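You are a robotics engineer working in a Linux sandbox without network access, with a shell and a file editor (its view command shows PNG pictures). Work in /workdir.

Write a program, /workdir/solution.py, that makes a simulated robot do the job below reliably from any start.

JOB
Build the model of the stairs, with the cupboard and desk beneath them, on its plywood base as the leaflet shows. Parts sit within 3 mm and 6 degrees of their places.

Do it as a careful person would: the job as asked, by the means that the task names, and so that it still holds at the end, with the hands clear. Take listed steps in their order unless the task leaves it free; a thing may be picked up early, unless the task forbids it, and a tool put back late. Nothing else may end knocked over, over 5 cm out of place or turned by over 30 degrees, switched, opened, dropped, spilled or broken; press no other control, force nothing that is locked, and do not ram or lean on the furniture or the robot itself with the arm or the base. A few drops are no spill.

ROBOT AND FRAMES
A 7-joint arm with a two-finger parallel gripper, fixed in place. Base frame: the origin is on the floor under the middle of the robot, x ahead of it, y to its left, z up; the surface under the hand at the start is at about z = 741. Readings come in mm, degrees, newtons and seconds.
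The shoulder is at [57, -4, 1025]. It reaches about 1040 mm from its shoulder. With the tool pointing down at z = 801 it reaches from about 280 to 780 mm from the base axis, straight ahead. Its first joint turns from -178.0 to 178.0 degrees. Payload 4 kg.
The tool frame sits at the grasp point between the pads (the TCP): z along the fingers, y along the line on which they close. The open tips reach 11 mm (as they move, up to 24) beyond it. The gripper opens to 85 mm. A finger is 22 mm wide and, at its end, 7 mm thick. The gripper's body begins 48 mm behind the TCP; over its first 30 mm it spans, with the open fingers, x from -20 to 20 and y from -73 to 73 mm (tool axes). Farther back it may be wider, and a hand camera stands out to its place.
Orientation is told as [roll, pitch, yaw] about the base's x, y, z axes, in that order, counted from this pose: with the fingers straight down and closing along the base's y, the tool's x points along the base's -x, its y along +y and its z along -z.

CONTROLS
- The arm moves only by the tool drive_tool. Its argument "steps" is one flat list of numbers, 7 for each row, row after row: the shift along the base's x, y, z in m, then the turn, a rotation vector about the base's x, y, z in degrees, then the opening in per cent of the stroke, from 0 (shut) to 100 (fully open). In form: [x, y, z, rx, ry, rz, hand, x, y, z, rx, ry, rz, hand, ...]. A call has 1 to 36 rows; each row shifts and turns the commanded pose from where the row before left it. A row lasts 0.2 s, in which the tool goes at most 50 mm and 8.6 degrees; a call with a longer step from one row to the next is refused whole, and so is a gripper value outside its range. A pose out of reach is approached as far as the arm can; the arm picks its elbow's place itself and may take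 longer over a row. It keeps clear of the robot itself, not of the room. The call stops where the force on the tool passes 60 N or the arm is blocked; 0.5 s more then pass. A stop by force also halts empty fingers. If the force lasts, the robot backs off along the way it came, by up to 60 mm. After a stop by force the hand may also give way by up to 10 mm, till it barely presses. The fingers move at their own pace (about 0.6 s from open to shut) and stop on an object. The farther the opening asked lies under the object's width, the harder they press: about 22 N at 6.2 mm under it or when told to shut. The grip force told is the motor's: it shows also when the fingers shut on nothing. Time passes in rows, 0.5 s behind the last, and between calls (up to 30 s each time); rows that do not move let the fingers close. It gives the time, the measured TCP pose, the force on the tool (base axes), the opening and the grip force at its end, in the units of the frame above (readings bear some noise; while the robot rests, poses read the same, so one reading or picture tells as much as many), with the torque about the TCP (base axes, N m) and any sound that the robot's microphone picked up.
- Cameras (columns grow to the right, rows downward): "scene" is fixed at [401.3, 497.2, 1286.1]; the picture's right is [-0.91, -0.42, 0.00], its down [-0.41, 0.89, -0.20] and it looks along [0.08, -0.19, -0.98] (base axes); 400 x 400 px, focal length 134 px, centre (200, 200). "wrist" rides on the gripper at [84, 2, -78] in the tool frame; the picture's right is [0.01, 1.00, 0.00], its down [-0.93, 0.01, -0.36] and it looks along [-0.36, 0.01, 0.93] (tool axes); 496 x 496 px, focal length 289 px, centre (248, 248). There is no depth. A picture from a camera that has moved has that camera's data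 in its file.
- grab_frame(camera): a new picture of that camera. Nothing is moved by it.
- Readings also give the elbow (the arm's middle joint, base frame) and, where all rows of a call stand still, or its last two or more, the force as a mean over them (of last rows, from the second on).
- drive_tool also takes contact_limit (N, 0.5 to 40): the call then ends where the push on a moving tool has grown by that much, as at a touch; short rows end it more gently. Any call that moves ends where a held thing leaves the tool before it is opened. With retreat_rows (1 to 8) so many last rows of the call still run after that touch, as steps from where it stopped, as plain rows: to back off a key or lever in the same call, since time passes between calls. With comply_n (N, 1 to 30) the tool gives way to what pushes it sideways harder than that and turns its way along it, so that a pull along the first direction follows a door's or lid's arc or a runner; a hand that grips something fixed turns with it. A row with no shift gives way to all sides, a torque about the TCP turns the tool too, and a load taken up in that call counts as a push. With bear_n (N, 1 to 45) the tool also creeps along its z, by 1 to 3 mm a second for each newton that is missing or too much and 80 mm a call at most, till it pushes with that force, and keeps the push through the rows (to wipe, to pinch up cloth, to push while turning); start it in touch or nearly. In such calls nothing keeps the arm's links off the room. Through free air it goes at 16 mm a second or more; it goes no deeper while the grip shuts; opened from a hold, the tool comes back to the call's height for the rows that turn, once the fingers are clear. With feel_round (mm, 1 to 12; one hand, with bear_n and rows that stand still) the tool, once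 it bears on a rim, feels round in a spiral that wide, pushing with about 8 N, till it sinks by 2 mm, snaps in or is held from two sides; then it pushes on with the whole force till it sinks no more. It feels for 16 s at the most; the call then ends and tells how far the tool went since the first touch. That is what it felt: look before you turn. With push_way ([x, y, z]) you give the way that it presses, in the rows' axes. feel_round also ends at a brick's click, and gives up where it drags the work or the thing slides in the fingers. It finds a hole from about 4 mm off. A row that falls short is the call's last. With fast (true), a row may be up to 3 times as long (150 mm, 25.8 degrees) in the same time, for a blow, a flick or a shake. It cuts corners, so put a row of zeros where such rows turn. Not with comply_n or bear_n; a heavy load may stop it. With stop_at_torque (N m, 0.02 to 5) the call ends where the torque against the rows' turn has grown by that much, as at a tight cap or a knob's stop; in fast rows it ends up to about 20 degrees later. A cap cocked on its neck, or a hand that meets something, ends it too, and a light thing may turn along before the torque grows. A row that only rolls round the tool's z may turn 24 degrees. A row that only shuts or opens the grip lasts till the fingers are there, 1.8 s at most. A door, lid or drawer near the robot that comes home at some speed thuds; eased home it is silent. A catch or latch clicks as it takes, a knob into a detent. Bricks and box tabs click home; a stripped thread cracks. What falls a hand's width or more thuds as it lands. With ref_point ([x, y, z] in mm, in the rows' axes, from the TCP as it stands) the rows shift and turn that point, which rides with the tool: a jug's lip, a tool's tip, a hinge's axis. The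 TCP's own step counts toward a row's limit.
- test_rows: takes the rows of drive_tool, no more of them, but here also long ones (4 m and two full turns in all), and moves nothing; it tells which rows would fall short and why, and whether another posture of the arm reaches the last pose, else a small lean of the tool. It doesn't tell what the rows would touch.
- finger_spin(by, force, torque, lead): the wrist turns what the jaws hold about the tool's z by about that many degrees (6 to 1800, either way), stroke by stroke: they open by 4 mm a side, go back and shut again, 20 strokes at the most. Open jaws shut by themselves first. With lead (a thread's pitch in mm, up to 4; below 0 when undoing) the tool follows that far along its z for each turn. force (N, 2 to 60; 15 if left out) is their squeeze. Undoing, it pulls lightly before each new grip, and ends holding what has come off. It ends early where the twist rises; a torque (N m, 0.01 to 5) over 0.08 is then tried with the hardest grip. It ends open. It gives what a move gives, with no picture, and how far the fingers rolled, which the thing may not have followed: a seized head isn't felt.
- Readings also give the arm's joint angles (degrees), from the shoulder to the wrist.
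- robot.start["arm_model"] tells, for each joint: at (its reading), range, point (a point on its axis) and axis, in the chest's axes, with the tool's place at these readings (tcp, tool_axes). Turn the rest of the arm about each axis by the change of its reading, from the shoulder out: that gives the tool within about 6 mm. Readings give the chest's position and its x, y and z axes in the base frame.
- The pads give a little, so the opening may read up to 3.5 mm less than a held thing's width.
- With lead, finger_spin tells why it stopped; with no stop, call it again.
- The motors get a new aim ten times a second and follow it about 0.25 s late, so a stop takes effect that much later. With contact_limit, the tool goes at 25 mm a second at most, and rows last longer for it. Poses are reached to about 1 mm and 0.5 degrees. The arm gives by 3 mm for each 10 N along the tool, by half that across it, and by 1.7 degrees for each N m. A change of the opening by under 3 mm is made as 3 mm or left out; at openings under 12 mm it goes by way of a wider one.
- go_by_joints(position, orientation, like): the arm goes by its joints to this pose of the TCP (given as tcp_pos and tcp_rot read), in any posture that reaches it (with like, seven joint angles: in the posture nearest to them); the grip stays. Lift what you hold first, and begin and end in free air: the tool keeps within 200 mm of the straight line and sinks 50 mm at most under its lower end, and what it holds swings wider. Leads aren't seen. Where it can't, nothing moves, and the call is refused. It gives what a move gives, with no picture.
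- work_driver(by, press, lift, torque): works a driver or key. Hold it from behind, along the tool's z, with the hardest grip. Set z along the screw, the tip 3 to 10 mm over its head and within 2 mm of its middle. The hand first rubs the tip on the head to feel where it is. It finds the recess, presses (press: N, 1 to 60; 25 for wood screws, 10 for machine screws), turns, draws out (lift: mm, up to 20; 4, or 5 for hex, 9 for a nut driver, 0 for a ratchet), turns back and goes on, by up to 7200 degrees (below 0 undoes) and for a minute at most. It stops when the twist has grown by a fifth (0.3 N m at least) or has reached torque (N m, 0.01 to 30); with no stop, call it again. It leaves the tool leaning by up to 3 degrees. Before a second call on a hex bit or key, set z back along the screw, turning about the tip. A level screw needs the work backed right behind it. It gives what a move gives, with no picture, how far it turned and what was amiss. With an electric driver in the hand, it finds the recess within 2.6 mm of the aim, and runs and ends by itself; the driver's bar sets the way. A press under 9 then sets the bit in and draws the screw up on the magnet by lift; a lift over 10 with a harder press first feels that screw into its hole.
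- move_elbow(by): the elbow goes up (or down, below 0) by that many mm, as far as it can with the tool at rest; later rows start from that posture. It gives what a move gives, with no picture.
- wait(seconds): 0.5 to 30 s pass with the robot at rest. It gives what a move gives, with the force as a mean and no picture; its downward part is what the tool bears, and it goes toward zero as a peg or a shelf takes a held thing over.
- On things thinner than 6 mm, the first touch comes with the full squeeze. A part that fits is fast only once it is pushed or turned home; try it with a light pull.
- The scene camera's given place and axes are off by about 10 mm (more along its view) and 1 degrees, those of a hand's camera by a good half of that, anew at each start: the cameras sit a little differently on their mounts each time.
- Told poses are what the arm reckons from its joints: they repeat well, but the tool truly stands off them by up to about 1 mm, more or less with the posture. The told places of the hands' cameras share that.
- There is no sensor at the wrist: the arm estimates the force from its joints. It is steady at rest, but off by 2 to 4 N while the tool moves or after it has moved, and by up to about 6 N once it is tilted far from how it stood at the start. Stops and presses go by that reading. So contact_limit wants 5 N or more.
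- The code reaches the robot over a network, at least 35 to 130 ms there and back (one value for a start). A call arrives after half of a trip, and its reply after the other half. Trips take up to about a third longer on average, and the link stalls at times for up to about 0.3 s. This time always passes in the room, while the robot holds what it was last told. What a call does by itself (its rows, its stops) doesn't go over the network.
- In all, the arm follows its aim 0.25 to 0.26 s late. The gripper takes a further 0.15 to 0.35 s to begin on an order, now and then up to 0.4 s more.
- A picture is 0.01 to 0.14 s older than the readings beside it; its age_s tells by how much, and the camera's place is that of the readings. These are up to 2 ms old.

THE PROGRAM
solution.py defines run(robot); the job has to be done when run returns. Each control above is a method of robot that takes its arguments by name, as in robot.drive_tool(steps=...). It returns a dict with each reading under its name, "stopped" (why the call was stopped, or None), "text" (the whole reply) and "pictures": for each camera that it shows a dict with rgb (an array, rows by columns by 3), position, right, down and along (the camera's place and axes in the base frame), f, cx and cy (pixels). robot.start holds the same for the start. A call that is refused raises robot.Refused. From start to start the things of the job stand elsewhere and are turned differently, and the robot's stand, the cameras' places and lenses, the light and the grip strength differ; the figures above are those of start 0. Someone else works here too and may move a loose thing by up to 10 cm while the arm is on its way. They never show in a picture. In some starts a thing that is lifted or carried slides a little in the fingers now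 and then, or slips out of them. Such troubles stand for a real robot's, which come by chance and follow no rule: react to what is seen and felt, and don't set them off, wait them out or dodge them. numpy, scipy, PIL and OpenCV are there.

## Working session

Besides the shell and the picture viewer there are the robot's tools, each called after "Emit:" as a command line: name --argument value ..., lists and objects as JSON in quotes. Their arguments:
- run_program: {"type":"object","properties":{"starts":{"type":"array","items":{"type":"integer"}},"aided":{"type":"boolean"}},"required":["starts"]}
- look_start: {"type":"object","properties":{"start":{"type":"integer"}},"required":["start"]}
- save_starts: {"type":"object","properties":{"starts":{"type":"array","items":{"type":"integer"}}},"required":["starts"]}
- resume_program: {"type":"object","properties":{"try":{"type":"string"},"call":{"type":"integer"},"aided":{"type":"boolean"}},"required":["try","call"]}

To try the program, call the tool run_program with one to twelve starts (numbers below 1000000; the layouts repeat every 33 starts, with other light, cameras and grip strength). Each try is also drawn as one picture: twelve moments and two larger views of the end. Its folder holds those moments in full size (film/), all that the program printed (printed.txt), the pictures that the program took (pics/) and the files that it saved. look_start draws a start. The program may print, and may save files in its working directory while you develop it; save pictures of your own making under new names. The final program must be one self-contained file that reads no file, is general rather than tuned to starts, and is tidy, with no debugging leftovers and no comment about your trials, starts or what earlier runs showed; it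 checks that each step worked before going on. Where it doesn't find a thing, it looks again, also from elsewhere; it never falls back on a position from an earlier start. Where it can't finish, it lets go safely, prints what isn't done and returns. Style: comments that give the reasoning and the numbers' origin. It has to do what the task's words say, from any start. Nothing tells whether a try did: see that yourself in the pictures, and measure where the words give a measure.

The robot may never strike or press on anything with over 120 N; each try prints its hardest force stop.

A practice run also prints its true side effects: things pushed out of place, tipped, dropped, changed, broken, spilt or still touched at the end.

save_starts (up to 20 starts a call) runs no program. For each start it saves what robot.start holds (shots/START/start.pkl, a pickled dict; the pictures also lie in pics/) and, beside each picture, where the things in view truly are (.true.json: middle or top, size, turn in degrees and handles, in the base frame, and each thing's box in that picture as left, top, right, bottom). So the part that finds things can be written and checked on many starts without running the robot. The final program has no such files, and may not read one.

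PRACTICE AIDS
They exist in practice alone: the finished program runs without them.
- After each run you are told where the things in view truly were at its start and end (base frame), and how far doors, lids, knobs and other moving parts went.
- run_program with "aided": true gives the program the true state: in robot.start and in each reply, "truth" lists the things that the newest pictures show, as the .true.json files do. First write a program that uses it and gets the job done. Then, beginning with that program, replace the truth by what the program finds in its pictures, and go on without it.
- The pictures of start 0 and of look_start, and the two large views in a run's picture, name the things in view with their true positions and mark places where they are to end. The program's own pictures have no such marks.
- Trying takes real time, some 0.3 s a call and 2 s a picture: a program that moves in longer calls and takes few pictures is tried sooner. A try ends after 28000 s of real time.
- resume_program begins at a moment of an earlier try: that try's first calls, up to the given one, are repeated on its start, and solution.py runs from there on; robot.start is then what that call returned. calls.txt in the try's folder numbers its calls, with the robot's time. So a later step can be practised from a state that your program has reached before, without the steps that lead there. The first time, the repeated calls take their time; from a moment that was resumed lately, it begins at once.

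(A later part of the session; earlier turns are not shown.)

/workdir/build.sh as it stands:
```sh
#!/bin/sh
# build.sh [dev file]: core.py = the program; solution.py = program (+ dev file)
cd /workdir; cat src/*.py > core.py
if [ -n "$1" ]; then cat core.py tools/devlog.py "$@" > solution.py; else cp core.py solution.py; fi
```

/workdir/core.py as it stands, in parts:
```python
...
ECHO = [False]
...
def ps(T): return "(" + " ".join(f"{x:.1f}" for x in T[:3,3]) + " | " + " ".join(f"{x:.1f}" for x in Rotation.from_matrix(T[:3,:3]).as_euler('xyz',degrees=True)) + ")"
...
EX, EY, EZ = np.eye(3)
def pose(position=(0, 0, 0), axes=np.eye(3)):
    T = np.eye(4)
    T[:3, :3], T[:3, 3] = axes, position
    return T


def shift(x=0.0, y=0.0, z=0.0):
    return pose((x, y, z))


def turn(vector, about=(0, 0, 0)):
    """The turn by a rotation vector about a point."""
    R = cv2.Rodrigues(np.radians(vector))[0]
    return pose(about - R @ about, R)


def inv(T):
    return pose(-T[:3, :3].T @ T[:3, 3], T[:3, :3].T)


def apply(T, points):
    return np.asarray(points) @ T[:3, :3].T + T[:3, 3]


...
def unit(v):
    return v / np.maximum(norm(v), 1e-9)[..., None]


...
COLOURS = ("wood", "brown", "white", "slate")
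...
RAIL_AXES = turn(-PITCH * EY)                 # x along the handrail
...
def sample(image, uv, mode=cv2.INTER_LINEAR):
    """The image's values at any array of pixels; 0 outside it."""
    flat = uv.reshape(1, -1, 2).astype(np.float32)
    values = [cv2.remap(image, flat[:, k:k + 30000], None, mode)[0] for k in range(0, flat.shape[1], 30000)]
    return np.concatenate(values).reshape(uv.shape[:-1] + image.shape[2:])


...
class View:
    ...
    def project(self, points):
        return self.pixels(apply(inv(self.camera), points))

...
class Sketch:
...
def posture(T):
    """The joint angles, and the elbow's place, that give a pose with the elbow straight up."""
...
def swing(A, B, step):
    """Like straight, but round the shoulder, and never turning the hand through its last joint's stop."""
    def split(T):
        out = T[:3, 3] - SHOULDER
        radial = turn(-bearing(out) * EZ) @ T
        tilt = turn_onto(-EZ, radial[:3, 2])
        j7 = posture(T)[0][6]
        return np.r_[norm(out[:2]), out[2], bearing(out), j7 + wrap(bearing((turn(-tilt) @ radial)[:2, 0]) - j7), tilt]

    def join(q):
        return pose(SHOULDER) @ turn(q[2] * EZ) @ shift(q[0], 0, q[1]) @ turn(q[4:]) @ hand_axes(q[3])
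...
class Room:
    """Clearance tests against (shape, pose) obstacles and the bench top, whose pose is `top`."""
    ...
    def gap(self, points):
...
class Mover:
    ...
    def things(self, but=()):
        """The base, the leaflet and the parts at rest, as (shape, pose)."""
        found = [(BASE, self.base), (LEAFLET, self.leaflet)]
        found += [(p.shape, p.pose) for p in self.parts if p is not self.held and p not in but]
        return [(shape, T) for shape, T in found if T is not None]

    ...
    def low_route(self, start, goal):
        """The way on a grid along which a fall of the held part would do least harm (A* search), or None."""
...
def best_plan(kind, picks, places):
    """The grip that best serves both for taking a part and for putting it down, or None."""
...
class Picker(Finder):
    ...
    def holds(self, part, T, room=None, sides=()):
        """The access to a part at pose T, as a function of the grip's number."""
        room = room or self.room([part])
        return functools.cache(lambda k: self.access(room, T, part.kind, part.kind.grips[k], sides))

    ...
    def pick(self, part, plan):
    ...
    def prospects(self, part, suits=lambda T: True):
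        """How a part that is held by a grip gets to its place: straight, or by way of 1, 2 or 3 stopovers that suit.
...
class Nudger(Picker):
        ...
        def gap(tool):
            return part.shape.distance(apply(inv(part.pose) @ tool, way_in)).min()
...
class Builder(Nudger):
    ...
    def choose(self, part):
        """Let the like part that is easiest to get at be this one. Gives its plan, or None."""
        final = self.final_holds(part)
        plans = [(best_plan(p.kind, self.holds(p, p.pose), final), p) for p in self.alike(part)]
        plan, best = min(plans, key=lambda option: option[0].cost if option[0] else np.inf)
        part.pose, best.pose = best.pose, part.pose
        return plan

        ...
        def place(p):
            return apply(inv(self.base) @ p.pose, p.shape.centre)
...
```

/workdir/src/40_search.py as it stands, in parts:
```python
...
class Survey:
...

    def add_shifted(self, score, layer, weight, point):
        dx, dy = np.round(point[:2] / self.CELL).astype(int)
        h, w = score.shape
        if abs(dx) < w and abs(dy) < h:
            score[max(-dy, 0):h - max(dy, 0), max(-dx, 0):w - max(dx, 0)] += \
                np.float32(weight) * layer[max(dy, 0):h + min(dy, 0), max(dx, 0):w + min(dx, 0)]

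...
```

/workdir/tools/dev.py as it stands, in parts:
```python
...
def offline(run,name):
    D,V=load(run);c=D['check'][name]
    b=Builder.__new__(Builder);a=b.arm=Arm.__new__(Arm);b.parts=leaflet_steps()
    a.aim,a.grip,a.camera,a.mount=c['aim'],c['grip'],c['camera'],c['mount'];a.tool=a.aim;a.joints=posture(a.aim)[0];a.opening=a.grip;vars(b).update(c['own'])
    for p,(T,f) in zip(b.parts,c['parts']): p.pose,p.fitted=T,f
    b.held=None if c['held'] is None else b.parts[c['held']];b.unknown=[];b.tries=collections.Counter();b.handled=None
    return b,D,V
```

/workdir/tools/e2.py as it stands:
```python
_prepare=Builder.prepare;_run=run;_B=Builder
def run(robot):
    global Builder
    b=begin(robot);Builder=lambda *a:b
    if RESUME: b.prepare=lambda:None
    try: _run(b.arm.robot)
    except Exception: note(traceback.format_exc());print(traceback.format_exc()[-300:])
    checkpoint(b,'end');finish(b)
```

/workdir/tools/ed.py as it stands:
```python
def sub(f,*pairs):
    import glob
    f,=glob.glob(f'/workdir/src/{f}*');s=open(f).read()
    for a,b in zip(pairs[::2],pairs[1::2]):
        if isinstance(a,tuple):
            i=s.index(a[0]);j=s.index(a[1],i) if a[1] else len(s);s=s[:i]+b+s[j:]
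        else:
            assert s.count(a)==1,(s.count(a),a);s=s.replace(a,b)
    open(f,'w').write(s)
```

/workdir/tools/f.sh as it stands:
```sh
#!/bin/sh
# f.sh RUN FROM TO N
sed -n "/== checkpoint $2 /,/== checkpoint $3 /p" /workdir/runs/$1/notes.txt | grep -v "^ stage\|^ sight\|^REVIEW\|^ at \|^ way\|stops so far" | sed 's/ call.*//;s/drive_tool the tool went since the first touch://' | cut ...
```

```bash
cd /workdir && sed -n "/== checkpoint 18 /,/== checkpoint 19/p" runs/029_start35/notes.txt | grep -v "^ stage\|^ sight\|^REVIEW\|^ at \|^ way\|^ shut\|^ held\|^==" | cut -c1-210 | head -64
```

```text
stopover 7.54 (301.0 -10.0 -1.2 | -37.8 27.2 -19.5)
pick handrail 7.54 0.00 0.97 6.57 26 16 (0.0 -17.9 0.0 | 90.0 33.0 180.0)
 remeasure 141 0.69 (0.4 -167.8 -0.0 | -90.4 -0.3 -33.0)
 remeasure 142 0.69 (1.1 -167.1 -0.1 | -90.5 -0.1 -33.0)
 NOT ARRIVED (-0.2 -3.2 1.6 | -0.1 0.0 0.0) [ 2.1 -1.7  1.7] [ -23.  104.  -88.  124.  -32.  -58. -147.]
 down (0.2 0.4 0.1 | -0.1 0.0 0.1) [ 0.6 -1.9  3.5] True J [ -24.  108.  -85.  123.  -28.  -57. -146.] [ 423.9 -171.9  903.1]
pick handrail 2.18 0.00 1.46 0.73 28 28 (0.0 0.0 13.9 | 180.0 0.0 180.0)
  [504] go_by_joints  [32, 11, -4, 84, 0, 83, 0]
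 remeasure 146 0.13 (304.0 -15.7 -3.0 | 0.1 32.8 0.5)
TROUBLE the handrail is not where it was
 hunt [147, 148, 149] 0.63 (299.5 -27.3 15.9 | -88.8 0.8 -26.9)
 hunt [150, 151, 152] 0.61 (299.7 -27.2 15.7 | -90.1 -0.2 153.1)
stopover 7.77 (301.0 -10.0 -1.2 | -37.8 27.2 -19.5)
pick handrail 7.77 0.00 0.69 7.07 26 16 (0.0 -17.9 0.0 | -90.0 -33.0 0.0)
 remeasure 153 0.67 (299.4 -27.4 -2.4 | -90.3 -0.2 -26.9)
 remeasure 154 0.69 (299.6 -27.3 -2.6 | -90.3 -0.1 -27.0)
 down (-0.4 -1.2 0.5 | -0.0 0.1 0.1) [ 1.9 -1.8  3.4] True J [-13.  76. -53. 123.  -1. -44. -24.] [ 455.   -99.2 1130.9]
pick handrail 2.68 0.00 1.71 0.98 28 28 (0.0 0.0 13.9 | 180.0 0.0 180.0)
  [548] go_by_joints  [34, 12, -1, 83, 0, 84, 0]
 remeasure 157 0.11 (300.7 -16.9 -2.9 | -0.0 33.0 -0.7)
TROUBLE the handrail is not where it was
 hunt [158, 159, 160] 0.62 (302.2 -26.0 15.6 | -90.9 -0.6 -38.6)
 hunt [161, 162, 163] 0.67 (302.4 -26.1 15.8 | -89.8 0.1 141.4)
stopover 9.31 (301.0 -10.0 -1.2 | -37.8 27.2 -19.5)
pick handrail 9.31 0.00 0.98 8.32 26 16 (0.0 -17.9 0.0 | -90.0 -33.0 0.0)
 remeasure 164 0.67 (302.4 -26.2 -2.3 | -90.6 -0.2 -38.6)
 remeasure 165 0.68 (302.3 -25.8 -2.5 | -90.5 -0.2 -38.6)
 down (-0.1 -0.4 0.0 | 0.1 0.1 0.2) [ 0.8 -1.3  3.7] True J [-12.  75. -51. 123.  -0. -45. -26.] [ 454.9  -91.1 1137.9]
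pick handrail 3.68 1.50 1.46 0.73 28 28 (0.0 0.0 16.9 | 180.0 0.0 180.0)
  [592] go_by_joints  [34, 12, -1, 83, 0, 84, 0]
 remeasure 168 0.10 (298.7 -17.5 -2.6 | 0.0 33.0 -1.1)
TROUBLE the handrail is not where it was
 hunt [169, 170, 171] 0.62 (301.9 -31.2 15.7 | -90.9 -0.5 -38.9)
 hunt [172, 173, 174] 0.65 (302.0 -30.9 15.8 | -90.1 -0.0 -38.9)
stopover 9.88 (301.0 -10.0 -1.2 | -37.8 27.2 -19.5)
pick handrail 9.88 0.00 1.06 8.82 26 16 (0.0 -17.9 0.0 | 90.0 33.0 180.0)
 remeasure 175 0.67 (302.0 -31.1 -2.3 | -90.4 -0.1 -38.9)
 remeasure 176 0.67 (302.4 -30.9 -2.4 | -90.2 0.0 -38.9)
 NOT ARRIVED (3.1 -0.4 -0.2 | -0.2 -0.0 0.0) [ 0.9 -1.8  3.4] [  13.   54.  -15.  125. -155.   50.  -78.]
 down (-0.3 0.9 0.4 | -0.1 0.2 0.2) [ 1.4 -2.7  3. ] True J [  12.   59.  -15.  124. -155.   52.  -75.] [ 412.    70.1 1244. ]
pick handrail 4.18 1.50 1.71 0.98 28 28 (0.0 0.0 16.9 | 180.0 0.0 180.0)
  [640] go_by_joints  [34, 12, -1, 83, 0, 84, 0]
 remeasure 180 0.12 (302.3 -15.8 -3.3 | -0.0 33.0 -0.1)
TROUBLE the handrail is not where it was
 hunt [181, 182, 183] 0.62 (300.7 -24.1 15.5 | -90.8 -0.5 -38.3)
 hunt [184, 185, 186] 0.66 (300.8 -24.1 15.8 | -90.3 -0.2 -38.3)
stopover 10.08 (301.0 -10.0 -1.2 | -37.8 27.2 -34.5)
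pick handrail 10.08 0.75 0.93 8.41 26 16 (5.4 -19.9 3.5 | -99.5 -31.8 17.7)
 remeasure 187 0.67 (300.8 -24.3 -2.6 | -90.5 -0.3 -38.3)
 remeasure 188 0.68 (300.3 -23.7 -2.0 | -90.4 -0.5 -38.3)
 down (-0.1 -1.0 -0.2 | -0.1 0.2 -0.0) [ 1.7 -2.4  3.4] True J [-21.  87. -65. 122. -11. -42.  -8.] [ 448.2 -160.9 1051. ]
pick handrail 3.49 0.75 1.71 1.03 28 28 (6.4 0.0 15.9 | 180.0 -15.0 180.0)
  [684] go_by_joints  [33, 11, -2, 84, 0, 84, 0]
 remeasure 191 0.10 (301.5 -18.5 -2.5 | -0.1 32.9 -15.3)
TROUBLE the handrail is not where it was
 hunt [192, 193, 194] 0.62 (299.1 -37.7 14.7 | -1.4 33.1 -9.1)
 hunt [195, 196, 197] 0.63 (299.3 -37.6 15.0 | -2.7 33.1 -9.9)
pick handrail 4.06 0.75 2.03 1.28 28 28 (6.4 0.0 15.9 | 180.0 -15.0 180.0)
 remeasure 198 0.68 (299.6 -37.8 -3.0 | -2.4 33.3 -9.7)
  [705] move_elbow  [2, 76, -33, 45, -8, 87, 118]
 remeasure 199 0.72 (299.5 -37.1 -2.5 | -2.0 33.2 -9.4)
 hover (0.1 -0.1 12.7 | 0.1 0.1 -0.2) [ 0.9 -0.6  0.4]
 hover (0.4 -0.4 13.5 | -0.3 0.1 0.3) [1.1 0.3 0.3]
 down (-0.1 0.5 0.3 | -0.3 0.1 0.3) [ 1.3 -0.3  1.9] True
```

```bash
cd /workdir/tools && python3 - <<'E'
from ed import sub
sub('80', ("            # On the emptied ladder the hand", "        for k, (release, rest) in enumerate(kind.layings)"),
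'''            # The bar rights itself from 43 degrees, rolling 5 mm, so the hand need not lie down all the way. Balanced
            # across the emptied post rack it leaves the lower finger most room to let go; the ladder is second best.
            others = Room(self.things([part]), self.top)
            for places, heading in (([(x, -180, 27, 6) for x in (300, 340, 260, 380, 220)], 90),
                                    ([(301, y, 15, 0) for y in (-10, 30, -50)], 0)):
                for roll, skew, (*place, spare), side, sign in itertools.product(
                        (33, 38), (0, 15, -15, 30, -30, 45, -45), places, (0, 180), (-1, 1)):
                    T = self.top @ pose(place) @ turn((heading + side + skew) * EZ)
                    rest = T @ shift(y=5 * sign) @ inv(RAIL_AXES)
                    if others.gap(apply(rest, shape.cloud)) > 12:
                        yield T @ shift(z=1.8 + spare) @ turn(sign * roll * EX) @ inv(RAIL_AXES), rest
''')
sub('25','''for s in (0, -30, 30) for side in (-EY, EY)''','''for s in (0, -36, 36) for side in (-EY, EY)''',
'for s in (0, -26, 26, -40, 36) for grip in','for s in (0, -22, 22, -36, 36, -46) for grip in')
sub('40','''        self.views, self.frame, self.levels = views, frame, {}
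''','''        self.views, self.frame, self.level = views, frame, functools.lru_cache(8)(self.level)
''')
E
cat t29.py; grep -n "levels" ../src/*.py
```

```text
from dev import *
ECHO[0]=False
for r in sys.argv[1:]:
    b,D,V=offline(r,'18');p=b.parts[18]
    plan=best_plan(p.kind,b.holds(p,p.pose),b.prospects(p)[1])
    T0=p.pose@plan.pick.twin@plan.grip.pose;T1=plan.place.stop.release@plan.place.twin@plan.grip.pose
    b.held,b.in_hand=p,inv(plan.grip.pose);b.arm.opening=10
    c=b.low_route(shift(z=24)@T0,shift(z=30)@T1);P=[T for A,B in zip(c,c[1:]) for T in swing(A,B,30)]+[T1]
    J=np.array([posture(T)[0] for T in P])
    print(r,'heading %.0f'%b.heading(0),'end',J[-1].round(),'min j6 %.0f'%J[:,5].min(),'max step',abs(np.diff(J,axis=0)).max(0).round(),'wrist',wrist_of(T1).round(), 'tcp r %.0f'%norm((T1[:3,3]-SHOULDER)[:2]),'dir vs radial %.0f'%wrap(bearing(T1[:2,2])-bearing(T1[:3,3]-SHOULDER)))
    if len(sys.argv)==2: print(J[::2].round())
../src/30_vision.py:133:        # Grain gives slopes of about 3 grey levels a pixel; a clear edge is steeper and runs the right way.
../src/40_search.py:17:        if k not in self.levels:
../src/40_search.py:29:            self.levels[k] = total / count
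../src/40_search.py:30:        return self.levels[k]
../src/40_search.py:45:        levels = [k for k, _ in collections.Counter(level[flat]).most_common(6)]
../src/40_search.py:46:        chosen = np.flatnonzero(flat & np.isin(level, levels))
../src/40_search.py:51:        tinted = np.flatnonzero(upward & np.isin(face_level, levels) | (not shape.flat_sided))
```

```bash
cd /workdir/tools && python3 - <<'E'
from ed import sub
sub('40',('        self.views, self.frame, self.level = views','    def add_shifted'),
'''        self.views, self.frame, self.level = views, frame, functools.lru_cache(14)(self.level)      # 4 MB each
        self.x, self.y = np.meshgrid(np.arange(*xs, self.CELL), np.arange(*ys, self.CELL))

    def level(self, k):
        """Edge direction (as cosine and sine of twice its angle) and the COLOURS on plane number k."""
        points = apply(self.frame, np.stack([self.x, self.y, np.full_like(self.x, k * self.LEVEL_STEP)], -1))
        total, count = np.zeros((6,) + self.x.shape, np.float32), np.full(self.x.shape, 0.05, np.float32)
        for view in self.views:
            uv = view.project(points)
            weight = sample(view.free, uv, cv2.INTER_NEAREST) * unit(view.eye - points)[..., 2].clip(0) ** 4
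            flat = cv2.GaussianBlur(sample(view.rgb, uv).astype(np.float32), (0, 0), 0.7)
            gx, gy = (cv2.Sobel(flat, cv2.CV_32F, dx, 1 - dx, scale=1 / 8) for dx in (1, 0))
            xx, yy, xy = ((a * b) @ np.ones(3, np.float32) for a, b in ((gx, gx), (gy, gy), (gx, gy)))
            total[:2] += weight * np.array([yy - xx, -2 * xy]) / (xx + yy + 12.0 ** 2)
            total[2:] += weight * sample(view.colours, uv).transpose(2, 0, 1) / 255
            count += weight
        return total / count

''')
E
sed -n 1,30p ../src/40_search.py | cut -c1-140; grep -n "post rack" ../src/80_hands.py
```

```text
# ----------------------------------------------------------------------------
# Finding: the pictures are laid on level planes. A thing's edges and colours
# agree between the views on the planes at their own heights.
# ----------------------------------------------------------------------------

class Survey:
    """A patch of the table (ranges of x and y in `frame`) as several views show it."""

    CELL, LEVEL_STEP = 2.0, 3.0

    def __init__(self, views, frame, xs, ys):
        self.views, self.frame, self.level = views, frame, functools.lru_cache(14)(self.level)      # 4 MB each
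        self.x, self.y = np.meshgrid(np.arange(*xs, self.CELL), np.arange(*ys, self.CELL))

    def level(self, k):
        """Edge direction (as cosine and sine of twice its angle) and the COLOURS on plane number k."""
        points = apply(self.frame, np.stack([self.x, self.y, np.full_like(self.x, k * self.LEVEL_STEP)], -1))
        total, count = np.zeros((6,) + self.x.shape, np.float32), np.full(self.x.shape, 0.05, np.float32)
        for view in self.views:
            uv = view.project(points)
            weight = sample(view.free, uv, cv2.INTER_NEAREST) * unit(view.eye - points)[..., 2].clip(0) ** 4
            flat = cv2.GaussianBlur(sample(view.rgb, uv).astype(np.float32), (0, 0), 0.7)
            gx, gy = (cv2.Sobel(flat, cv2.CV_32F, dx, 1 - dx, scale=1 / 8) for dx in (1, 0))
            xx, yy, xy = ((a * b) @ np.ones(3, np.float32) for a, b in ((gx, gx), (gy, gy), (gx, gy)))
            total[:2] += weight * np.array([yy - xx, -2 * xy]) / (xx + yy + 12.0 ** 2)
            total[2:] += weight * sample(view.colours, uv).transpose(2, 0, 1) / 255
            count += weight
        return total / count

    def add_shifted(self, score, layer, weight, point):
215:            # across the emptied post rack it leaves the lower finger most room to let go; the ladder is second best.
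```

```bash
cd /workdir/tools && python3 - <<'E'
from ed import sub
sub('40','self.views, self.frame, self.level = views, frame, functools.lru_cache(14)(self.level)      # 4 MB each','self.views, self.frame = views, frame',
'    def level(self, k):','    @functools.lru_cache(14)       # a plane takes 4 MB\n    def level(self, k):')
E
cd .. && ./build.sh tools/e2.py && cd tools && cat > t29.py <<'E'
from dev import *
ECHO[0]=False
for r in sys.argv[1:]:
    b,D,V=offline(r,'18');p=b.parts[18];t=time.time()
    plan=best_plan(p.kind,b.holds(p,p.pose),b.prospects(p)[1])
    T0=p.pose@plan.pick.twin@plan.grip.pose;T1=plan.place.stop.release@plan.place.twin@plan.grip.pose
    b.held,b.in_hand=p,inv(plan.grip.pose);b.arm.opening=10
    c=b.low_route(shift(z=24)@T0,shift(z=30)@T1);P=[T for A,B in zip(c,c[1:]) for T in swing(A,B,30)]+[T1]
    J=np.array([posture(T)[0] for T in P]);b.held=None;p.pose=plan.place.stop.rest;q=b.choose(p)
    print(r,f'{plan.cost:.1f}',ps(inv(b.top)@plan.place.stop.release@RAIL_AXES),plan.place.opening,'end',J[-1].round()[4:],'min j6 %.0f'%J[:,5].min(),'then',f'{q.cost:.1f}',ps(q.grip.pose),f'{time.time()-t:.0f}s',flush=True)
E
(python3 t33.py 2>&1 | grep " MB" ; python3 t29.py 029_start{35,46,50,52,66,67} ) > /tmp/a.txt 2>&1 & python3 t29.py 029_start{69,71,72,73} 028_start{43,44,45,47,48,49,51}; wait; cat /tmp/a.txt
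```

```text
029_start69 8.3 (340.0 -180.0 34.8 | -33.0 -0.0 90.0) 26 end [ -35.   84. -102.] min j6 39 then 3.8 (-30.2 0.0 -5.7 | 180.0 0.0 180.0) 20s
029_start71 8.7 (300.0 -180.0 34.8 | -33.0 0.0 90.0) 26 end [ -33.   92. -106.] min j6 39 then 3.5 (-30.2 0.0 -5.7 | 180.0 0.0 180.0) 18s
029_start72 8.3 (220.0 -180.0 34.8 | -33.0 0.0 -90.0) 26 end [ 77.  59. -79.] min j6 32 then 4.2 (-42.6 0.0 -3.6 | 180.0 30.0 180.0) 14s
029_start73 8.2 (380.0 -180.0 34.8 | -33.0 0.0 90.0) 20 end [ -27.   88. -109.] min j6 32 then 3.9 (-30.2 0.0 -5.7 | 180.0 0.0 180.0) 18s
028_start43 8.1 (300.0 -180.0 34.8 | -33.0 0.0 90.0) 26 end [ -38.   87. -107.] min j6 40 then 3.7 (-30.2 0.0 -5.7 | 180.0 0.0 180.0) 16s
028_start44 8.2 (300.0 -180.0 34.8 | -33.0 0.0 90.0) 26 end [ -34.   87. -103.] min j6 41 then 3.7 (-30.2 0.0 -5.7 | 180.0 0.0 180.0) 16s
028_start45 8.3 (340.0 -180.0 34.8 | -33.0 0.0 90.0) 26 end [-30.  82. -96.] min j6 32 then 3.8 (-30.2 0.0 -5.7 | 180.0 0.0 180.0) 19s
028_start47 8.1 (300.0 -180.0 34.8 | -33.0 0.0 90.0) 26 end [ -36.   84. -103.] min j6 38 then 3.8 (-30.2 0.0 -5.7 | 180.0 0.0 180.0) 17s
028_start48 8.4 (260.0 -180.0 34.8 | -33.0 0.0 90.0) 26 end [ -37.   90. -108.] min j6 38 then 3.7 (-30.2 0.0 -5.7 | 180.0 0.0 180.0) 17s
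028_start49 8.9 (300.0 -180.0 34.8 | -33.0 0.0 105.0) 26 end [ -25.   98. -111.] min j6 29 then 3.8 (-38.6 0.0 -11.2 | 180.0 0.0 180.0) 17s
028_start51 8.4 (380.0 -180.0 34.8 | -33.0 0.0 90.0) 20 end [ -25.   88. -107.] min j6 32 then 3.8 (-30.2 0.0 -5.7 | 180.0 0.0 180.0) 20s
029_start35 8.4 (340.0 -180.0 34.8 | -33.0 0.0 90.0) 26 end [ -39.   84. -106.] min j6 46 then 3.8 (-30.2 0.0 -5.7 | 180.0 0.0 180.0) 17s
029_start46 8.2 (300.0 -180.0 34.8 | -33.0 0.0 90.0) 26 end [ -29.   89. -100.] min j6 34 then 3.6 (-30.2 0.0 -5.7 | 180.0 0.0 180.0) 17s
029_start50 8.3 (220.0 -180.0 34.8 | -33.0 0.0 -90.0) 26 end [ 67.  64. 117.] min j6 34 then 4.2 (-42.6 0.0 -3.6 | 180.0 30.0 180.0) 18s
029_start52 8.0 (220.0 -180.0 34.8 | -33.0 -0.0 -90.0) 26 end [ 73.  60. -75.] min j6 30 then 4.2 (-42.6 0.0 -3.6 | 180.0 30.0 180.0) 13s
029_start66 8.9 (300.0 -180.0 34.8 | -33.0 0.0 105.0) 26 end [ -25.   90. -107.] min j6 24 then 4.0 (-38.6 0.0 -11.2 | 180.0 0.0 180.0) 15s
029_start67 9.2 (260.0 -180.0 34.8 | -33.0 0.0 90.0) 26 end [-38.  93. -99.] min j6 37 then 3.3 (-30.2 0.0 -5.7 | 180.0 0.0 180.0) 16s
```

```bash
cd /workdir && tools/f.sh 029_start46 3 4 45 | cut -c1-125; echo; tools/f.sh 029_start71 3t1 4 24 | cut -c1-125; echo; tools/f.sh 029_start52 3 3t1 8
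```

```text
== checkpoint 3
pick desk lid 6.93 4.75 1.09 1.09 69.60 69.60 (-5.4 -1.5 22.3 | 180.0 -15.0 0.0)
 remeasure 39 0.96 (-468.1 -4.5 -10.9 | -12.1 0.0 84.7)
 remeasure 40 0.96 (-468.2 -4.2 -11.3 | -12.1 0.0 84.7)
 shut 52.90 (-0.3 0.4 -0.2 | -0.1 0.1 -0.2) [-0.3  1.1  0.9] 15.10 49.53
 held 41 0.89 97 (0.5 -0.2 0.7 | 0.2 -0.1 0.1) 52.90 TRUE [1.1 0.6 2.4] foot -8.9 tilt 12
  [129] drive_tool stopped in row 8: the held thing left the tool; the commanded pose is now the measured one [67, 39, 8, 89,
TROUBLE the desk lid slipped out of the fingers
== checkpoint 3t1
 hunt [42, 43, 44] 0.85 (-351.6 -107.4 8.0 | -11.6 0.0 68.4)
 hunt [45, 46, 47] 0.91 (-351.7 -107.3 7.6 | -12.0 0.1 68.4)
pick desk lid 5.67 4.00 0.91 0.76 69.60 69.60 (0.0 -1.5 20.2 | 180.0 0.0 0.0)
 remeasure 48 0.83 (-351.2 -107.3 -10.7 | -11.8 0.1 68.5)
 remeasure 49 0.83 (-351.3 -107.2 -11.0 | -11.9 0.1 68.4)
 shut 52.90 (-0.8 -0.1 -0.7 | -0.0 0.0 0.0) [ 0.   0.9 -0.2] 19.00 49.53
 held 50 0.87 93 (0.5 -0.2 0.9 | 0.1 0.1 0.0) 52.90 TRUE [1.  0.3 1.2] foot -9.1 tilt 12
  [154] drive_tool stopped in row 7: the held thing left the tool; the commanded pose is now the measured one [54, 41, 9, 82,
TROUBLE the desk lid slipped out of the fingers
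== checkpoint 3t3
 hunt [51, 52, 53] 0.83 (-356.2 -103.5 7.9 | -12.2 -0.1 42.8)
 hunt [54, 55, 56] 0.83 (-356.2 -103.2 7.4 | -11.9 -0.1 42.8)
pick desk lid 5.74 4.00 0.96 0.78 69.60 69.60 (0.0 -1.5 20.2 | 180.0 0.0 180.0)
 remeasure 57 0.83 (-355.8 -103.4 -10.6 | -11.9 0.1 42.9)
 remeasure 58 0.82 (-356.2 -103.1 -10.9 | -12.0 0.2 42.7)
 shut 53.20 (-0.5 -0.8 0.3 | 0.1 -0.2 -0.1) [0.3 2.9 0.6] 19.70 49.53
 held 59 0.86 91 (0.0 -0.4 0.2 | -0.1 0.2 0.1) 53.20 TRUE [ 1.5 -0.2  1.1] foot -9.2 tilt 12
  [179] drive_tool stopped in row 6: the held thing left the tool; the commanded pose is now the measured one [34, 49, -31, 7
TROUBLE the desk lid slipped out of the fingers
== checkpoint 3t5
 hunt [60, 61, 62] 0.84 (-348.1 -93.7 7.9 | -12.1 -0.2 9.2)
 hunt [63, 64, 65] 0.89 (-348.1 -93.3 7.5 | -12.5 -0.0 9.2)
pick desk lid 6.17 4.00 1.14 1.03 69.60 69.60 (0.0 -1.5 20.2 | 180.0 0.0 180.0)
 remeasure 66 0.82 (-348.0 -94.0 -10.8 | -12.3 -0.1 9.2)
 remeasure 67 0.80 (-348.0 -93.3 -10.8 | -12.1 0.1 9.1)
 shut 52.90 (0.1 -0.4 -0.3 | 0.3 -0.0 0.2) [-1.1  0.6  1.5] 19.30 49.53
 held 68 0.77 92 (-0.1 -0.5 0.9 | -0.2 0.1 -0.1) 52.90 TRUE [1.4 0.3 1.4] foot -8.9 tilt 12
 held 69 0.72 92 (-0.1 -0.5 0.9 | -0.3 0.2 -0.0) 52.90 TRUE [ 0.8 -0.8  1. ] foot 1.1 tilt 1
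 hover (0.2 0.3 16.7 | -0.1 0.2 0.0) [ 0.  -0.2  0.1]
 held 70 0.68 92 (-0.1 -0.4 1.0 | -0.2 0.1 -0.0) 52.90 TRUE [ 0.3 -0.9  1.6] foot 1.4 tilt 0
 hover (0.1 0.4 16.9 | -0.1 0.0 0.0) [ 0.  -0.2  0.2]
 down (-0.4 0.7 0.1 | -0.2 0.1 0.0) [-1.7  0.8  0. ] True
INSPECT desk lid 0.84 (-0.0 1.0 0.2 | -0.2 0.1 0.1) TRUE [ 1.1 -0.2  1.4] foot 1.3 tilt 0
== checkpoint 4

== checkpoint 3t1
pick desk lid 2.81 0.75 0.90 1.17 73.50 73.50 (-5.2 -6.3 11.1 | 167.6 14.7 176.8)
 remeasure 40 0.85 (-364.8 -162.5 0.2 | -3.9 1.5 -69.5)
 remeasure 41 0.88 (-364.8 -162.6 0.1 | -3.8 1.4 -69.6)
 shut 57.50 (0.1 0.1 -0.7 | 0.0 0.2 0.0) [ 0.6  0.5 -0.6] 25.10 52.41
 held 42 0.78 82 (-0.0 0.1 0.7 | 0.0 -0.4 0.1) 57.50 TRUE [-0.3  0.6  1.2] foot -2.7 tilt 4
TROUBLE the desk lid slipped out of the fingers
== checkpoint 3t2
  [133] drive_tool stopped in row 13: the held thing left the tool; the commanded pose is now the measured one [49, 29, 2, 85
 NOT ARRIVED (-29.0 -5.8 5.5 | -9.6 5.6 -84.9) [-1.7 -1.3  0.9] [50. 29.  2. 86.  5. 60.  2.]
  [136] go_by_joints  [46, 11, 1, 84, 0, 83, 0]
 hunt [43, 44, 45] 0.72 (78.5 -6.8 79.5 | -11.3 -0.1 -69.3)
 hunt [46, 47, 48] 0.75 (78.4 -6.4 79.6 | -11.4 -0.1 -69.1)
pick desk lid 3.56 1.67 0.57 1.32 73.50 73.50 (25.0 -5.8 9.0 | 168.0 0.0 -180.0)
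 remeasure 53 0.75 (78.3 -6.9 61.5 | -11.7 -0.1 -69.1)
 remeasure 54 0.73 (78.6 -6.6 61.4 | -11.6 -0.3 -69.2)
 shut 57.50 (0.6 -1.0 -0.3 | 0.2 0.2 0.1) [-1.3 -1.6  1.2] 25.70 52.41
 held 55 0.73 113 (-0.3 0.2 0.5 | 1.3 2.3 0.2) 57.50 TRUE [0.9 0.6 1. ] foot -10.3 tilt 14
 held 56 0.75 113 (0.0 -0.0 0.0 | 0.1 0.2 0.0) 57.50 TRUE [0.2 0.  1.6] foot 0.8 tilt 0
 hover (-1.2 -0.3 17.0 | -0.2 -0.2 0.3) [-1.8 -0.5  0.9]
 held 57 0.79 113 (-0.0 0.0 0.0 | 0.1 0.2 -0.0) 57.50 TRUE [0.6 0.5 1.7] foot 0.6 tilt 0
 hover (-0.1 0.3 17.0 | -0.1 -0.1 0.3) [-1.   0.2  1.4]
 down (-0.0 0.9 0.2 | -0.0 -0.1 -0.2) [-1.7 -0.4  1.2] True
INSPECT desk lid 0.74 (0.2 -0.4 -0.1 | 0.1 -0.2 -0.3) TRUE [-0.1 -0.6  1.9] foot 1.9 tilt 0

== checkpoint 3
pick desk lid 5.52 4.00 0.76 0.76 69.60 69.60 (0.0 -1.5 20.2 | 180.0 0.0 0.0)
 remeasure 46 0.87 (-430.0 -155.4 -10.6 | -12.2 0.1 113.9)
 remeasure 47 0.83 (-430.2 -155.6 -10.5 | -12.0 -0.1 114.0)
 shut 37.90 (1.1 2.0 -6.2 | 0.1 0.0 0.1) [-0.1 -1.1  5.2] 2.40 40.30
TROUBLE the fingers did not close on the desk lid
== checkpoint 3t1
```

```bash
cd /workdir && for s in 66 72; do sed -n "/== checkpoint 4 /,/== checkpoint 8 /p" runs/029_start$s/notes.txt | grep -v "^ stage\|^ sight\|^ at \|^ way\|remeasure\|hunt\|REVIEW desk\|REVIEW cup\|^ shut" | sed 's/drive_tool the tool went since the first touch://' | cut -c1-128; echo; done | head -100
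```

```text
== checkpoint 4 call 140 t 296.70 real 553
pick wall string 1.31 0.00 0.58 0.73 28 28 (32.0 0.0 107.9 | 180.0 0.0 180.0)
 held 48 0.68 92 (0.3 -0.2 0.5 | 0.2 -3.2 -0.2) 12.10 TRUE [-0.1  0.8  0.9] foot 2.2 tilt 2
 held 49 0.68 93 (-0.2 -0.0 -0.3 | -0.1 0.2 0.1) 12.10 TRUE [-0.1  1.1  0.1] foot -0.7 tilt 0
 hover (-0.0 -0.1 11.8 | -0.0 0.1 0.3) [ 0.5  1.2 -1.2]
 held 50 0.62 91 (-0.1 -0.1 -0.3 | -0.1 0.3 0.1) 12.10 TRUE [ 0.3  0.3 -0.1] foot 0.3 tilt 0
 hover (-0.4 -0.0 11.8 | 0.0 0.2 0.0) [ 0.6  1.2 -1.8]
 down (-0.1 -0.4 0.3 | -0.1 -0.1 -0.2) [-0.4  0.4 -1. ] True
INSPECT wall string 0.55 (0.1 -0.1 -0.3 | -0.1 0.1 -0.3) TRUE [ 0.2  1.1 -0.1] foot 0.9 tilt 0
== checkpoint 5 call 161 t 343.90 real 647
pick open string 1.32 0.00 0.61 0.72 28 28 (24.0 0.0 105.9 | 180.0 0.0 180.0)
 held 54 0.89 115 (-0.2 -0.1 -0.2 | 0.0 0.1 -0.0) 12.10 TRUE [-0.6  0.6  1.2] foot 1.5 tilt 0
 held 55 0.86 115 (-0.2 -0.1 -0.1 | 0.1 0.2 -0.1) 12.10 TRUE [0.5 0.5 1. ] foot 1.2 tilt 0
 hover (-0.1 0.0 10.3 | 0.2 0.1 -0.0) [ 0.4  2.3 -0.2]
 held 56 0.86 115 (-0.2 -0.2 -0.1 | 0.1 0.2 -0.1) 12.10 TRUE [-0.3  0.8  1.4] foot 1.5 tilt 0
 hover (-0.2 0.1 11.3 | 0.2 0.1 -0.0) [-0.4  1.5 -0.3]
 down (-0.1 -0.1 5.2 | 0.1 0.1 -0.1) [0.1 1.  0.1] True
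  [179]  [0.5, 0.7, 0.0] [16, 34, -19, 100, 14, 48, 61]
 felt (-1.0 -0.8 -0.8 | -0.5 0.1 0.5) [ 0.4 -7.4  8.7] False
INSPECT open string 0.86 (-0.6 -0.1 -0.4 | 0.1 -0.0 0.0) TRUE [-0.6  0.6  0.9] foot 0.9 tilt 0
== checkpoint 6 call 183 t 398.80 real 732
pick tread 2.77 0.00 2.04 0.73 59 59 (0.0 0.0 17.7 | 180.0 0.0 90.0)
 held 60 0.89 97 (0.4 -0.2 0.0 | -0.2 0.0 0.0) 42.80 TRUE [0.6 0.9 0.9] foot 1.0 tilt 0
 held 61 0.85 97 (0.3 -0.1 0.2 | -0.2 -0.1 0.0) 42.80 TRUE [1.  0.1 1.7] foot 0.7 tilt 0
 hover (-0.1 0.2 8.5 | 0.0 -0.1 0.1) [-1.1  0.7  0. ]
 held 62 0.83 97 (0.2 -0.1 0.2 | -0.1 -0.1 0.0) 42.80 TRUE [0.8 0.6 1.6] foot 0.6 tilt 0
 hover (-0.4 0.1 8.5 | 0.0 -0.0 0.1) [-1.   0.8  0.1]
 down (-0.4 0.7 3.4 | 0.0 -0.0 0.1) [-0.4  0.5  0.2] True
  [201]  [2.7, 0.8, 0.4] [42, 46, 3, 84, -3, 49, -23]
 felt (-0.1 3.1 -0.1 | -0.6 -0.0 1.1) [-6.6 -3.4  7.4] False
INSPECT tread 0.60 (-0.0 1.2 -0.8 | 1.5 -0.1 0.7) TRUE [3.7 1.  0.9] foot 0.9 tilt 1
SECOND 64 0.70 (0.0 3.6 0.3 | 0.7 0.0 0.7)
TROUBLE the tread does not sit in its place
== checkpoint 6t1 call 213 t 477.60 real 848
REVIEW wall string 0.28 702 (0.0 2.7 0.9 | -1.1 0.1 -1.3) 73
 doubt 0.60 (-0.2 -0.9 0.3 | -7.1 -0.0 -0.2)
REVIEW open string 0.72 1150 (0.4 0.4 -0.1 | 0.0 -0.0 0.1) 73
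pick wall string 1.58 0.00 0.85 0.73 28 28 (32.0 0.0 107.9 | 180.0 0.0 180.0)
  [241] move_elbow  [16, 45, -16, 68, 9, 74, 70]
STRAIGHTEN (0.8 -0.4 1.2 | -0.1 -0.2 -0.1) [ 0.6 -2.3  6.9]
 doubt 0.48 (0.4 0.4 17.6 | -179.2 0.5 0.3)
REVIEW wall string 0.61 683 (-0.4 -0.7 -0.1 | -0.1 0.0 -0.1) 79
REVIEW open string 0.72 1135 (0.4 0.3 -0.1 | 0.0 -0.0 0.1) 79
REVIEW tread 0.65 407 (0.6 0.1 -0.1 | 0.0 -0.2 0.8) 79
== checkpoint 7 call 260 t 640.30 real 1109
pick tread 4.80 3.00 0.74 1.06 59 59 (0.0 0.0 23.9 | 180.0 0.0 90.0)
 held 85 0.90 101 (0.9 -0.2 0.6 | 0.1 0.0 0.0) 42.80 TRUE [-141.8  105.2  -12.4] foot -12.4 tilt 0
 held 86 0.81 101 (0.7 -0.1 0.9 | 0.0 -0.1 0.0) 42.80 TRUE [ -6.7  31.7 -52.3] foot -48.3 tilt 0
 hover (0.4 -0.0 9.1 | 0.0 -0.2 0.3) [ 0.2 -0.7  0.7]
 held 87 0.89 101 (0.7 -0.1 0.9 | -0.0 -0.2 0.0) 42.80 TRUE [ -9.3  39.  -39.4] foot -35.4 tilt 0
 hover (0.4 0.0 9.4 | 0.0 -0.2 -0.2) [0.  0.  0.4]
 down (-0.3 -0.4 -2.6 | 0.0 0.3 -0.2) [-0.4  0.3  1.3] True
INSPECT tread 0.85 (-0.6 -0.2 -0.3 | -0.1 -0.3 -0.5) TRUE [ -9.2  39.1 -25.1] foot -25.1 tilt 0
== checkpoint 8 call 280 t 687.80 real 1168

== checkpoint 4 call 140 t 271.80 real 548
pick wall string 2.68 0.00 1.90 0.78 22 28 (32.0 0.0 107.9 | 180.0 0.0 180.0)
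 held 47 0.74 85 (-0.2 -0.0 0.7 | 0.1 0.2 -0.1) 12.00 TRUE [ 0.4 -0.7 -0.3] foot 0.2 tilt 0
  [152] drive_tool stopped in row 7: the held thing left the tool; the commanded pose is now the measured one [63, 43, -23, 60, 
TROUBLE the wall string slipped out of the fingers
== checkpoint 4t1 call 152 t 301.00 real 604
pick wall string 2.51 0.00 1.48 1.03 28 28 (32.0 0.0 107.9 | 180.0 0.0 180.0)
 held 56 0.74 89 (0.0 0.0 11.8 | 0.1 0.8 0.0) 12.00 TRUE [ 0.3 -0.5  0.5] foot 1.5 tilt 1
 held 57 0.69 89 (-0.3 -0.0 0.2 | -0.0 0.0 -0.0) 12.00 TRUE [-0.4 -0.9  0.3] foot -1.4 tilt 1
 hover (-0.4 -0.0 11.3 | 0.0 -0.2 -0.0) [ 0.7  0.2 -2.1]
 held 58 0.64 89 (-0.3 -0.1 0.2 | -0.1 0.0 -0.0) 12.00 TRUE [-0.4 -0.2  0.7] foot -0.9 tilt 1
 hover (0.2 -0.8 10.9 | -0.3 0.2 -0.0) [-1.4  1.1 -1. ]
 down (-0.4 -0.3 0.5 | -0.1 0.6 0.1) [-0.3  0.4  0.2] True
INSPECT wall string 0.58 (-0.5 -0.2 -0.1 | 0.1 0.2 0.0) TRUE [-0.6 -0.9 -0.2] foot 0.8 tilt 0
== checkpoint 5 call 186 t 403.40 real 780
pick open string 2.25 0.00 1.47 0.78 28 28 (24.0 0.0 105.9 | 180.0 0.0 180.0)
 held 62 0.86 104 (-0.7 0.0 -0.5 | -0.0 0.2 0.0) 12.00 TRUE [ 0.5 -1.1  0.7] foot 0.8 tilt 0
 held 63 0.83 106 (-0.7 -0.0 -0.5 | 0.1 0.1 0.1) 12.00 TRUE [ 0.  -0.5  0.3] foot 0.5 tilt 0
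 hover (0.0 -0.7 10.3 | -0.3 0.0 -0.0) [-0.5  0.1  0.2]
 held 64 0.81 105 (-0.7 -0.0 -0.5 | 0.1 0.1 0.0) 12.00 TRUE [-0.1 -0.5  0.8] foot 1.0 tilt 0
 hover (-0.3 -0.6 10.5 | -0.2 0.0 -0.1) [-0.6  0.1  0.1]
 down (-0.3 -0.5 0.3 | -0.3 0.0 -0.1) [-0.9 -0.5  1.8] True
INSPECT open string 0.81 (-0.3 0.1 -0.2 | -0.0 0.1 -0.1) TRUE [-0.3 -0.9  0.7] foot 0.7 tilt 0
== checkpoint 6 call 207 t 438.20 real 825
pick tread 1.91 0.00 1.24 0.67 53 59 (0.0 0.0 17.7 | 180.0 0.0 90.0)
 held 68 0.93 98 (0.0 -0.0 -0.4 | -0.1 -0.3 0.0) 42.80 TRUE [ 0.1 -1.   1.1] foot 0.3 tilt 0
 held 69 0.86 98 (-0.2 -0.1 -0.0 | -0.2 -0.5 0.0) 42.80 TRUE [ 0.7 -0.8  0.5] foot 0.7 tilt 0
 hover (0.1 0.3 9.1 | 0.1 0.1 0.0) [-0.3 -0.4  0.2]
 held 70 0.86 99 (-0.1 -0.1 -0.0 | -0.1 -0.5 0.0) 42.80 TRUE [ 0.1 -0.2  1.3] foot 1.6 tilt 0
 hover (0.4 -0.3 9.3 | 0.1 0.1 0.0) [-0.3  0.5 -0.8]
 down (0.4 0.6 4.1 | 0.3 0.2 0.1) [ 0.1 -0.3  0.4] True
  [225]  [-3.6, -3.6, -3.7] [70, 58, 28, 66, -27, 61, 8]
 felt (0.2 -4.1 0.2 | -0.0 -0.0 0.6) [2.4 3.4 5.2] False
INSPECT tread 0.58 (0.5 -1.0 0.6 | -1.9 -0.1 0.7) TRUE [-1.2 -4.   0.7] foot -0.3 tilt 1
  [232] move_elbow  [60, 55, 21, 52, -22, 76, -64]
SECOND 72 0.80 (0.7 -3.4 0.4 | 0.7 0.2 0.4)
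TROUBLE the tread does not sit in its place
== checkpoint 6t1 call 238 t 513.30 real 923
REVIEW wall string 0.24 695 (0.7 -3.6 -0.2 | -0.1 -0.3 0.6) 81
 doubt 0.64 (0.4 0.8 0.8 | 7.1 0.1 0.1)
REVIEW open string 0.75 1198 (0.5 0.3 0.1 | 0.1 -0.0 -0.0) 81
pick wall string 1.76 0.00 1.00 0.76 28 28 (32.0 0.0 107.9 | 180.0 0.0 0.0)
STRAIGHTEN (0.4 0.1 0.0 | -0.2 0.0 -0.1) [-3.7 -1.1  7.6]
REVIEW wall string 0.62 719 (0.6 0.4 0.1 | 0.2 0.1 0.1) 87
REVIEW open string 0.73 1201 (0.7 0.5 0.1 | 0.1 -0.0 -0.1) 87
```

```bash
cd /workdir && python3 - <<'E'
import glob,re
rows=[]
for f in sorted(glob.glob('runs/02[1489]_*/notes.txt')):
    L=open(f).read().split('\n');k=''
    for i,l in enumerate(L):
        if l.startswith('pick'): k=re.match(r'pick ([a-z ]+)',l)[1].strip()
        if l.startswith(' felt'):
            d=[x for x in L[i-3:i] if x.startswith(' down')][-1];m=re.search(r'touch: (\[.*?\])',L[i-1])
            h0=float(d.split()[3]);h1=float(l.split()[3]);v=eval(m[1]) if m else [0,0,0]
            rows.append((k,h0,h1,round((v[0]**2+v[1]**2)**.5,1),v[2]))
import itertools
for k,g in itertools.groupby(sorted(rows),key=lambda r:r[0]): print(k,' '.join(f'{a}>{b}({c},{d})' for _,a,b,c,d in g))
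E
```

```text
baluster 8.6>7.1(2.6,-1.8) 9.4>7.9(0.5,-1.6) 9.6>8.0(2.3,-1.7) 10.4>8.8(1.3,-1.8) 10.7>8.4(2.5,-2.1) 16.9>15.3(1.5,-1.6) 17.9>17.0(3.0,-0.8) 18.4>17.5(0.3,-0.9) 18.9>18.2(1.0,-0.6)
cupboard 6.1>-0.3(0.4,0.0) 6.3>0.4(1.6,0.5) 7.4>0.0(0.8,-7.2)
desk leg 4.1>-1.6(0.9,-5.8) 4.8>-2.3(0.6,-6.6) 5.2>-1.3(0.1,0.0) 5.6>-1.1(0.3,-0.6) 5.7>-0.3(0.5,-5.9) 5.9>-0.4(0.9,-0.1) 6.1>-0.8(1.2,-0.4) 6.1>-0.6(1.1,-6.8) 6.4>0.2(0.2,-6.3) 6.5>0.2(0.8,-6.3) 6.6>-1.0(1.5,-7.4) 6.8>0.1(0.8,-6.6)
desk well 3.1>-0.7(0.3,-4.0) 3.5>-1.2(3.6,-4.2) 3.7>0.2(3.4,-3.5)
handrail 3.6>-1.4(1.4,-0.1) 3.8>3.6(1.2,-0.1) 4.5>3.9(0.6,-0.6) 4.7>4.1(1.0,-0.3) 5.6>4.7(1.1,-0.8) 6.3>1.6(2.4,-1.7) 7.5>7.6(1.1,0.0) 7.8>7.6(0.8,-0.1) 14.1>14.3(1.0,0.0) 14.4>14.3(1.5,0.0) 14.6>14.6(0.8,0.0)
open string 5.2>-0.8(0.9,0.0) 5.9>-0.5(0.2,-6.5) 6.1>-1.0(1.3,-0.3)
tread 2.8>-0.6(1.9,0.1) 3.1>-1.0(2.8,-0.1) 3.3>-1.1(2.0,-0.7) 3.4>-1.8(2.6,-1.4) 3.4>-0.1(2.8,0.4) 3.5>-0.6(2.4,-3.9) 4.0>-0.3(2.3,-4.0) 4.1>0.2(5.1,-3.7)
wall string 3.1>-0.2(1.6,-2.1) 3.5>-0.6(1.6,-3.7) 3.6>-0.5(0.5,-0.5) 4.2>0.7(4.0,-4.5) 4.3>-0.8(1.5,-5.4) 4.4>0.7(2.7,-3.0) 4.6>1.6(4.0,-4.2) 5.1>-0.2(1.2,-4.5) 5.1>-0.0(1.1,-5.3) 5.7>-0.3(0.5,-5.3) 6.0>-0.6(0.7,-6.3)
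```

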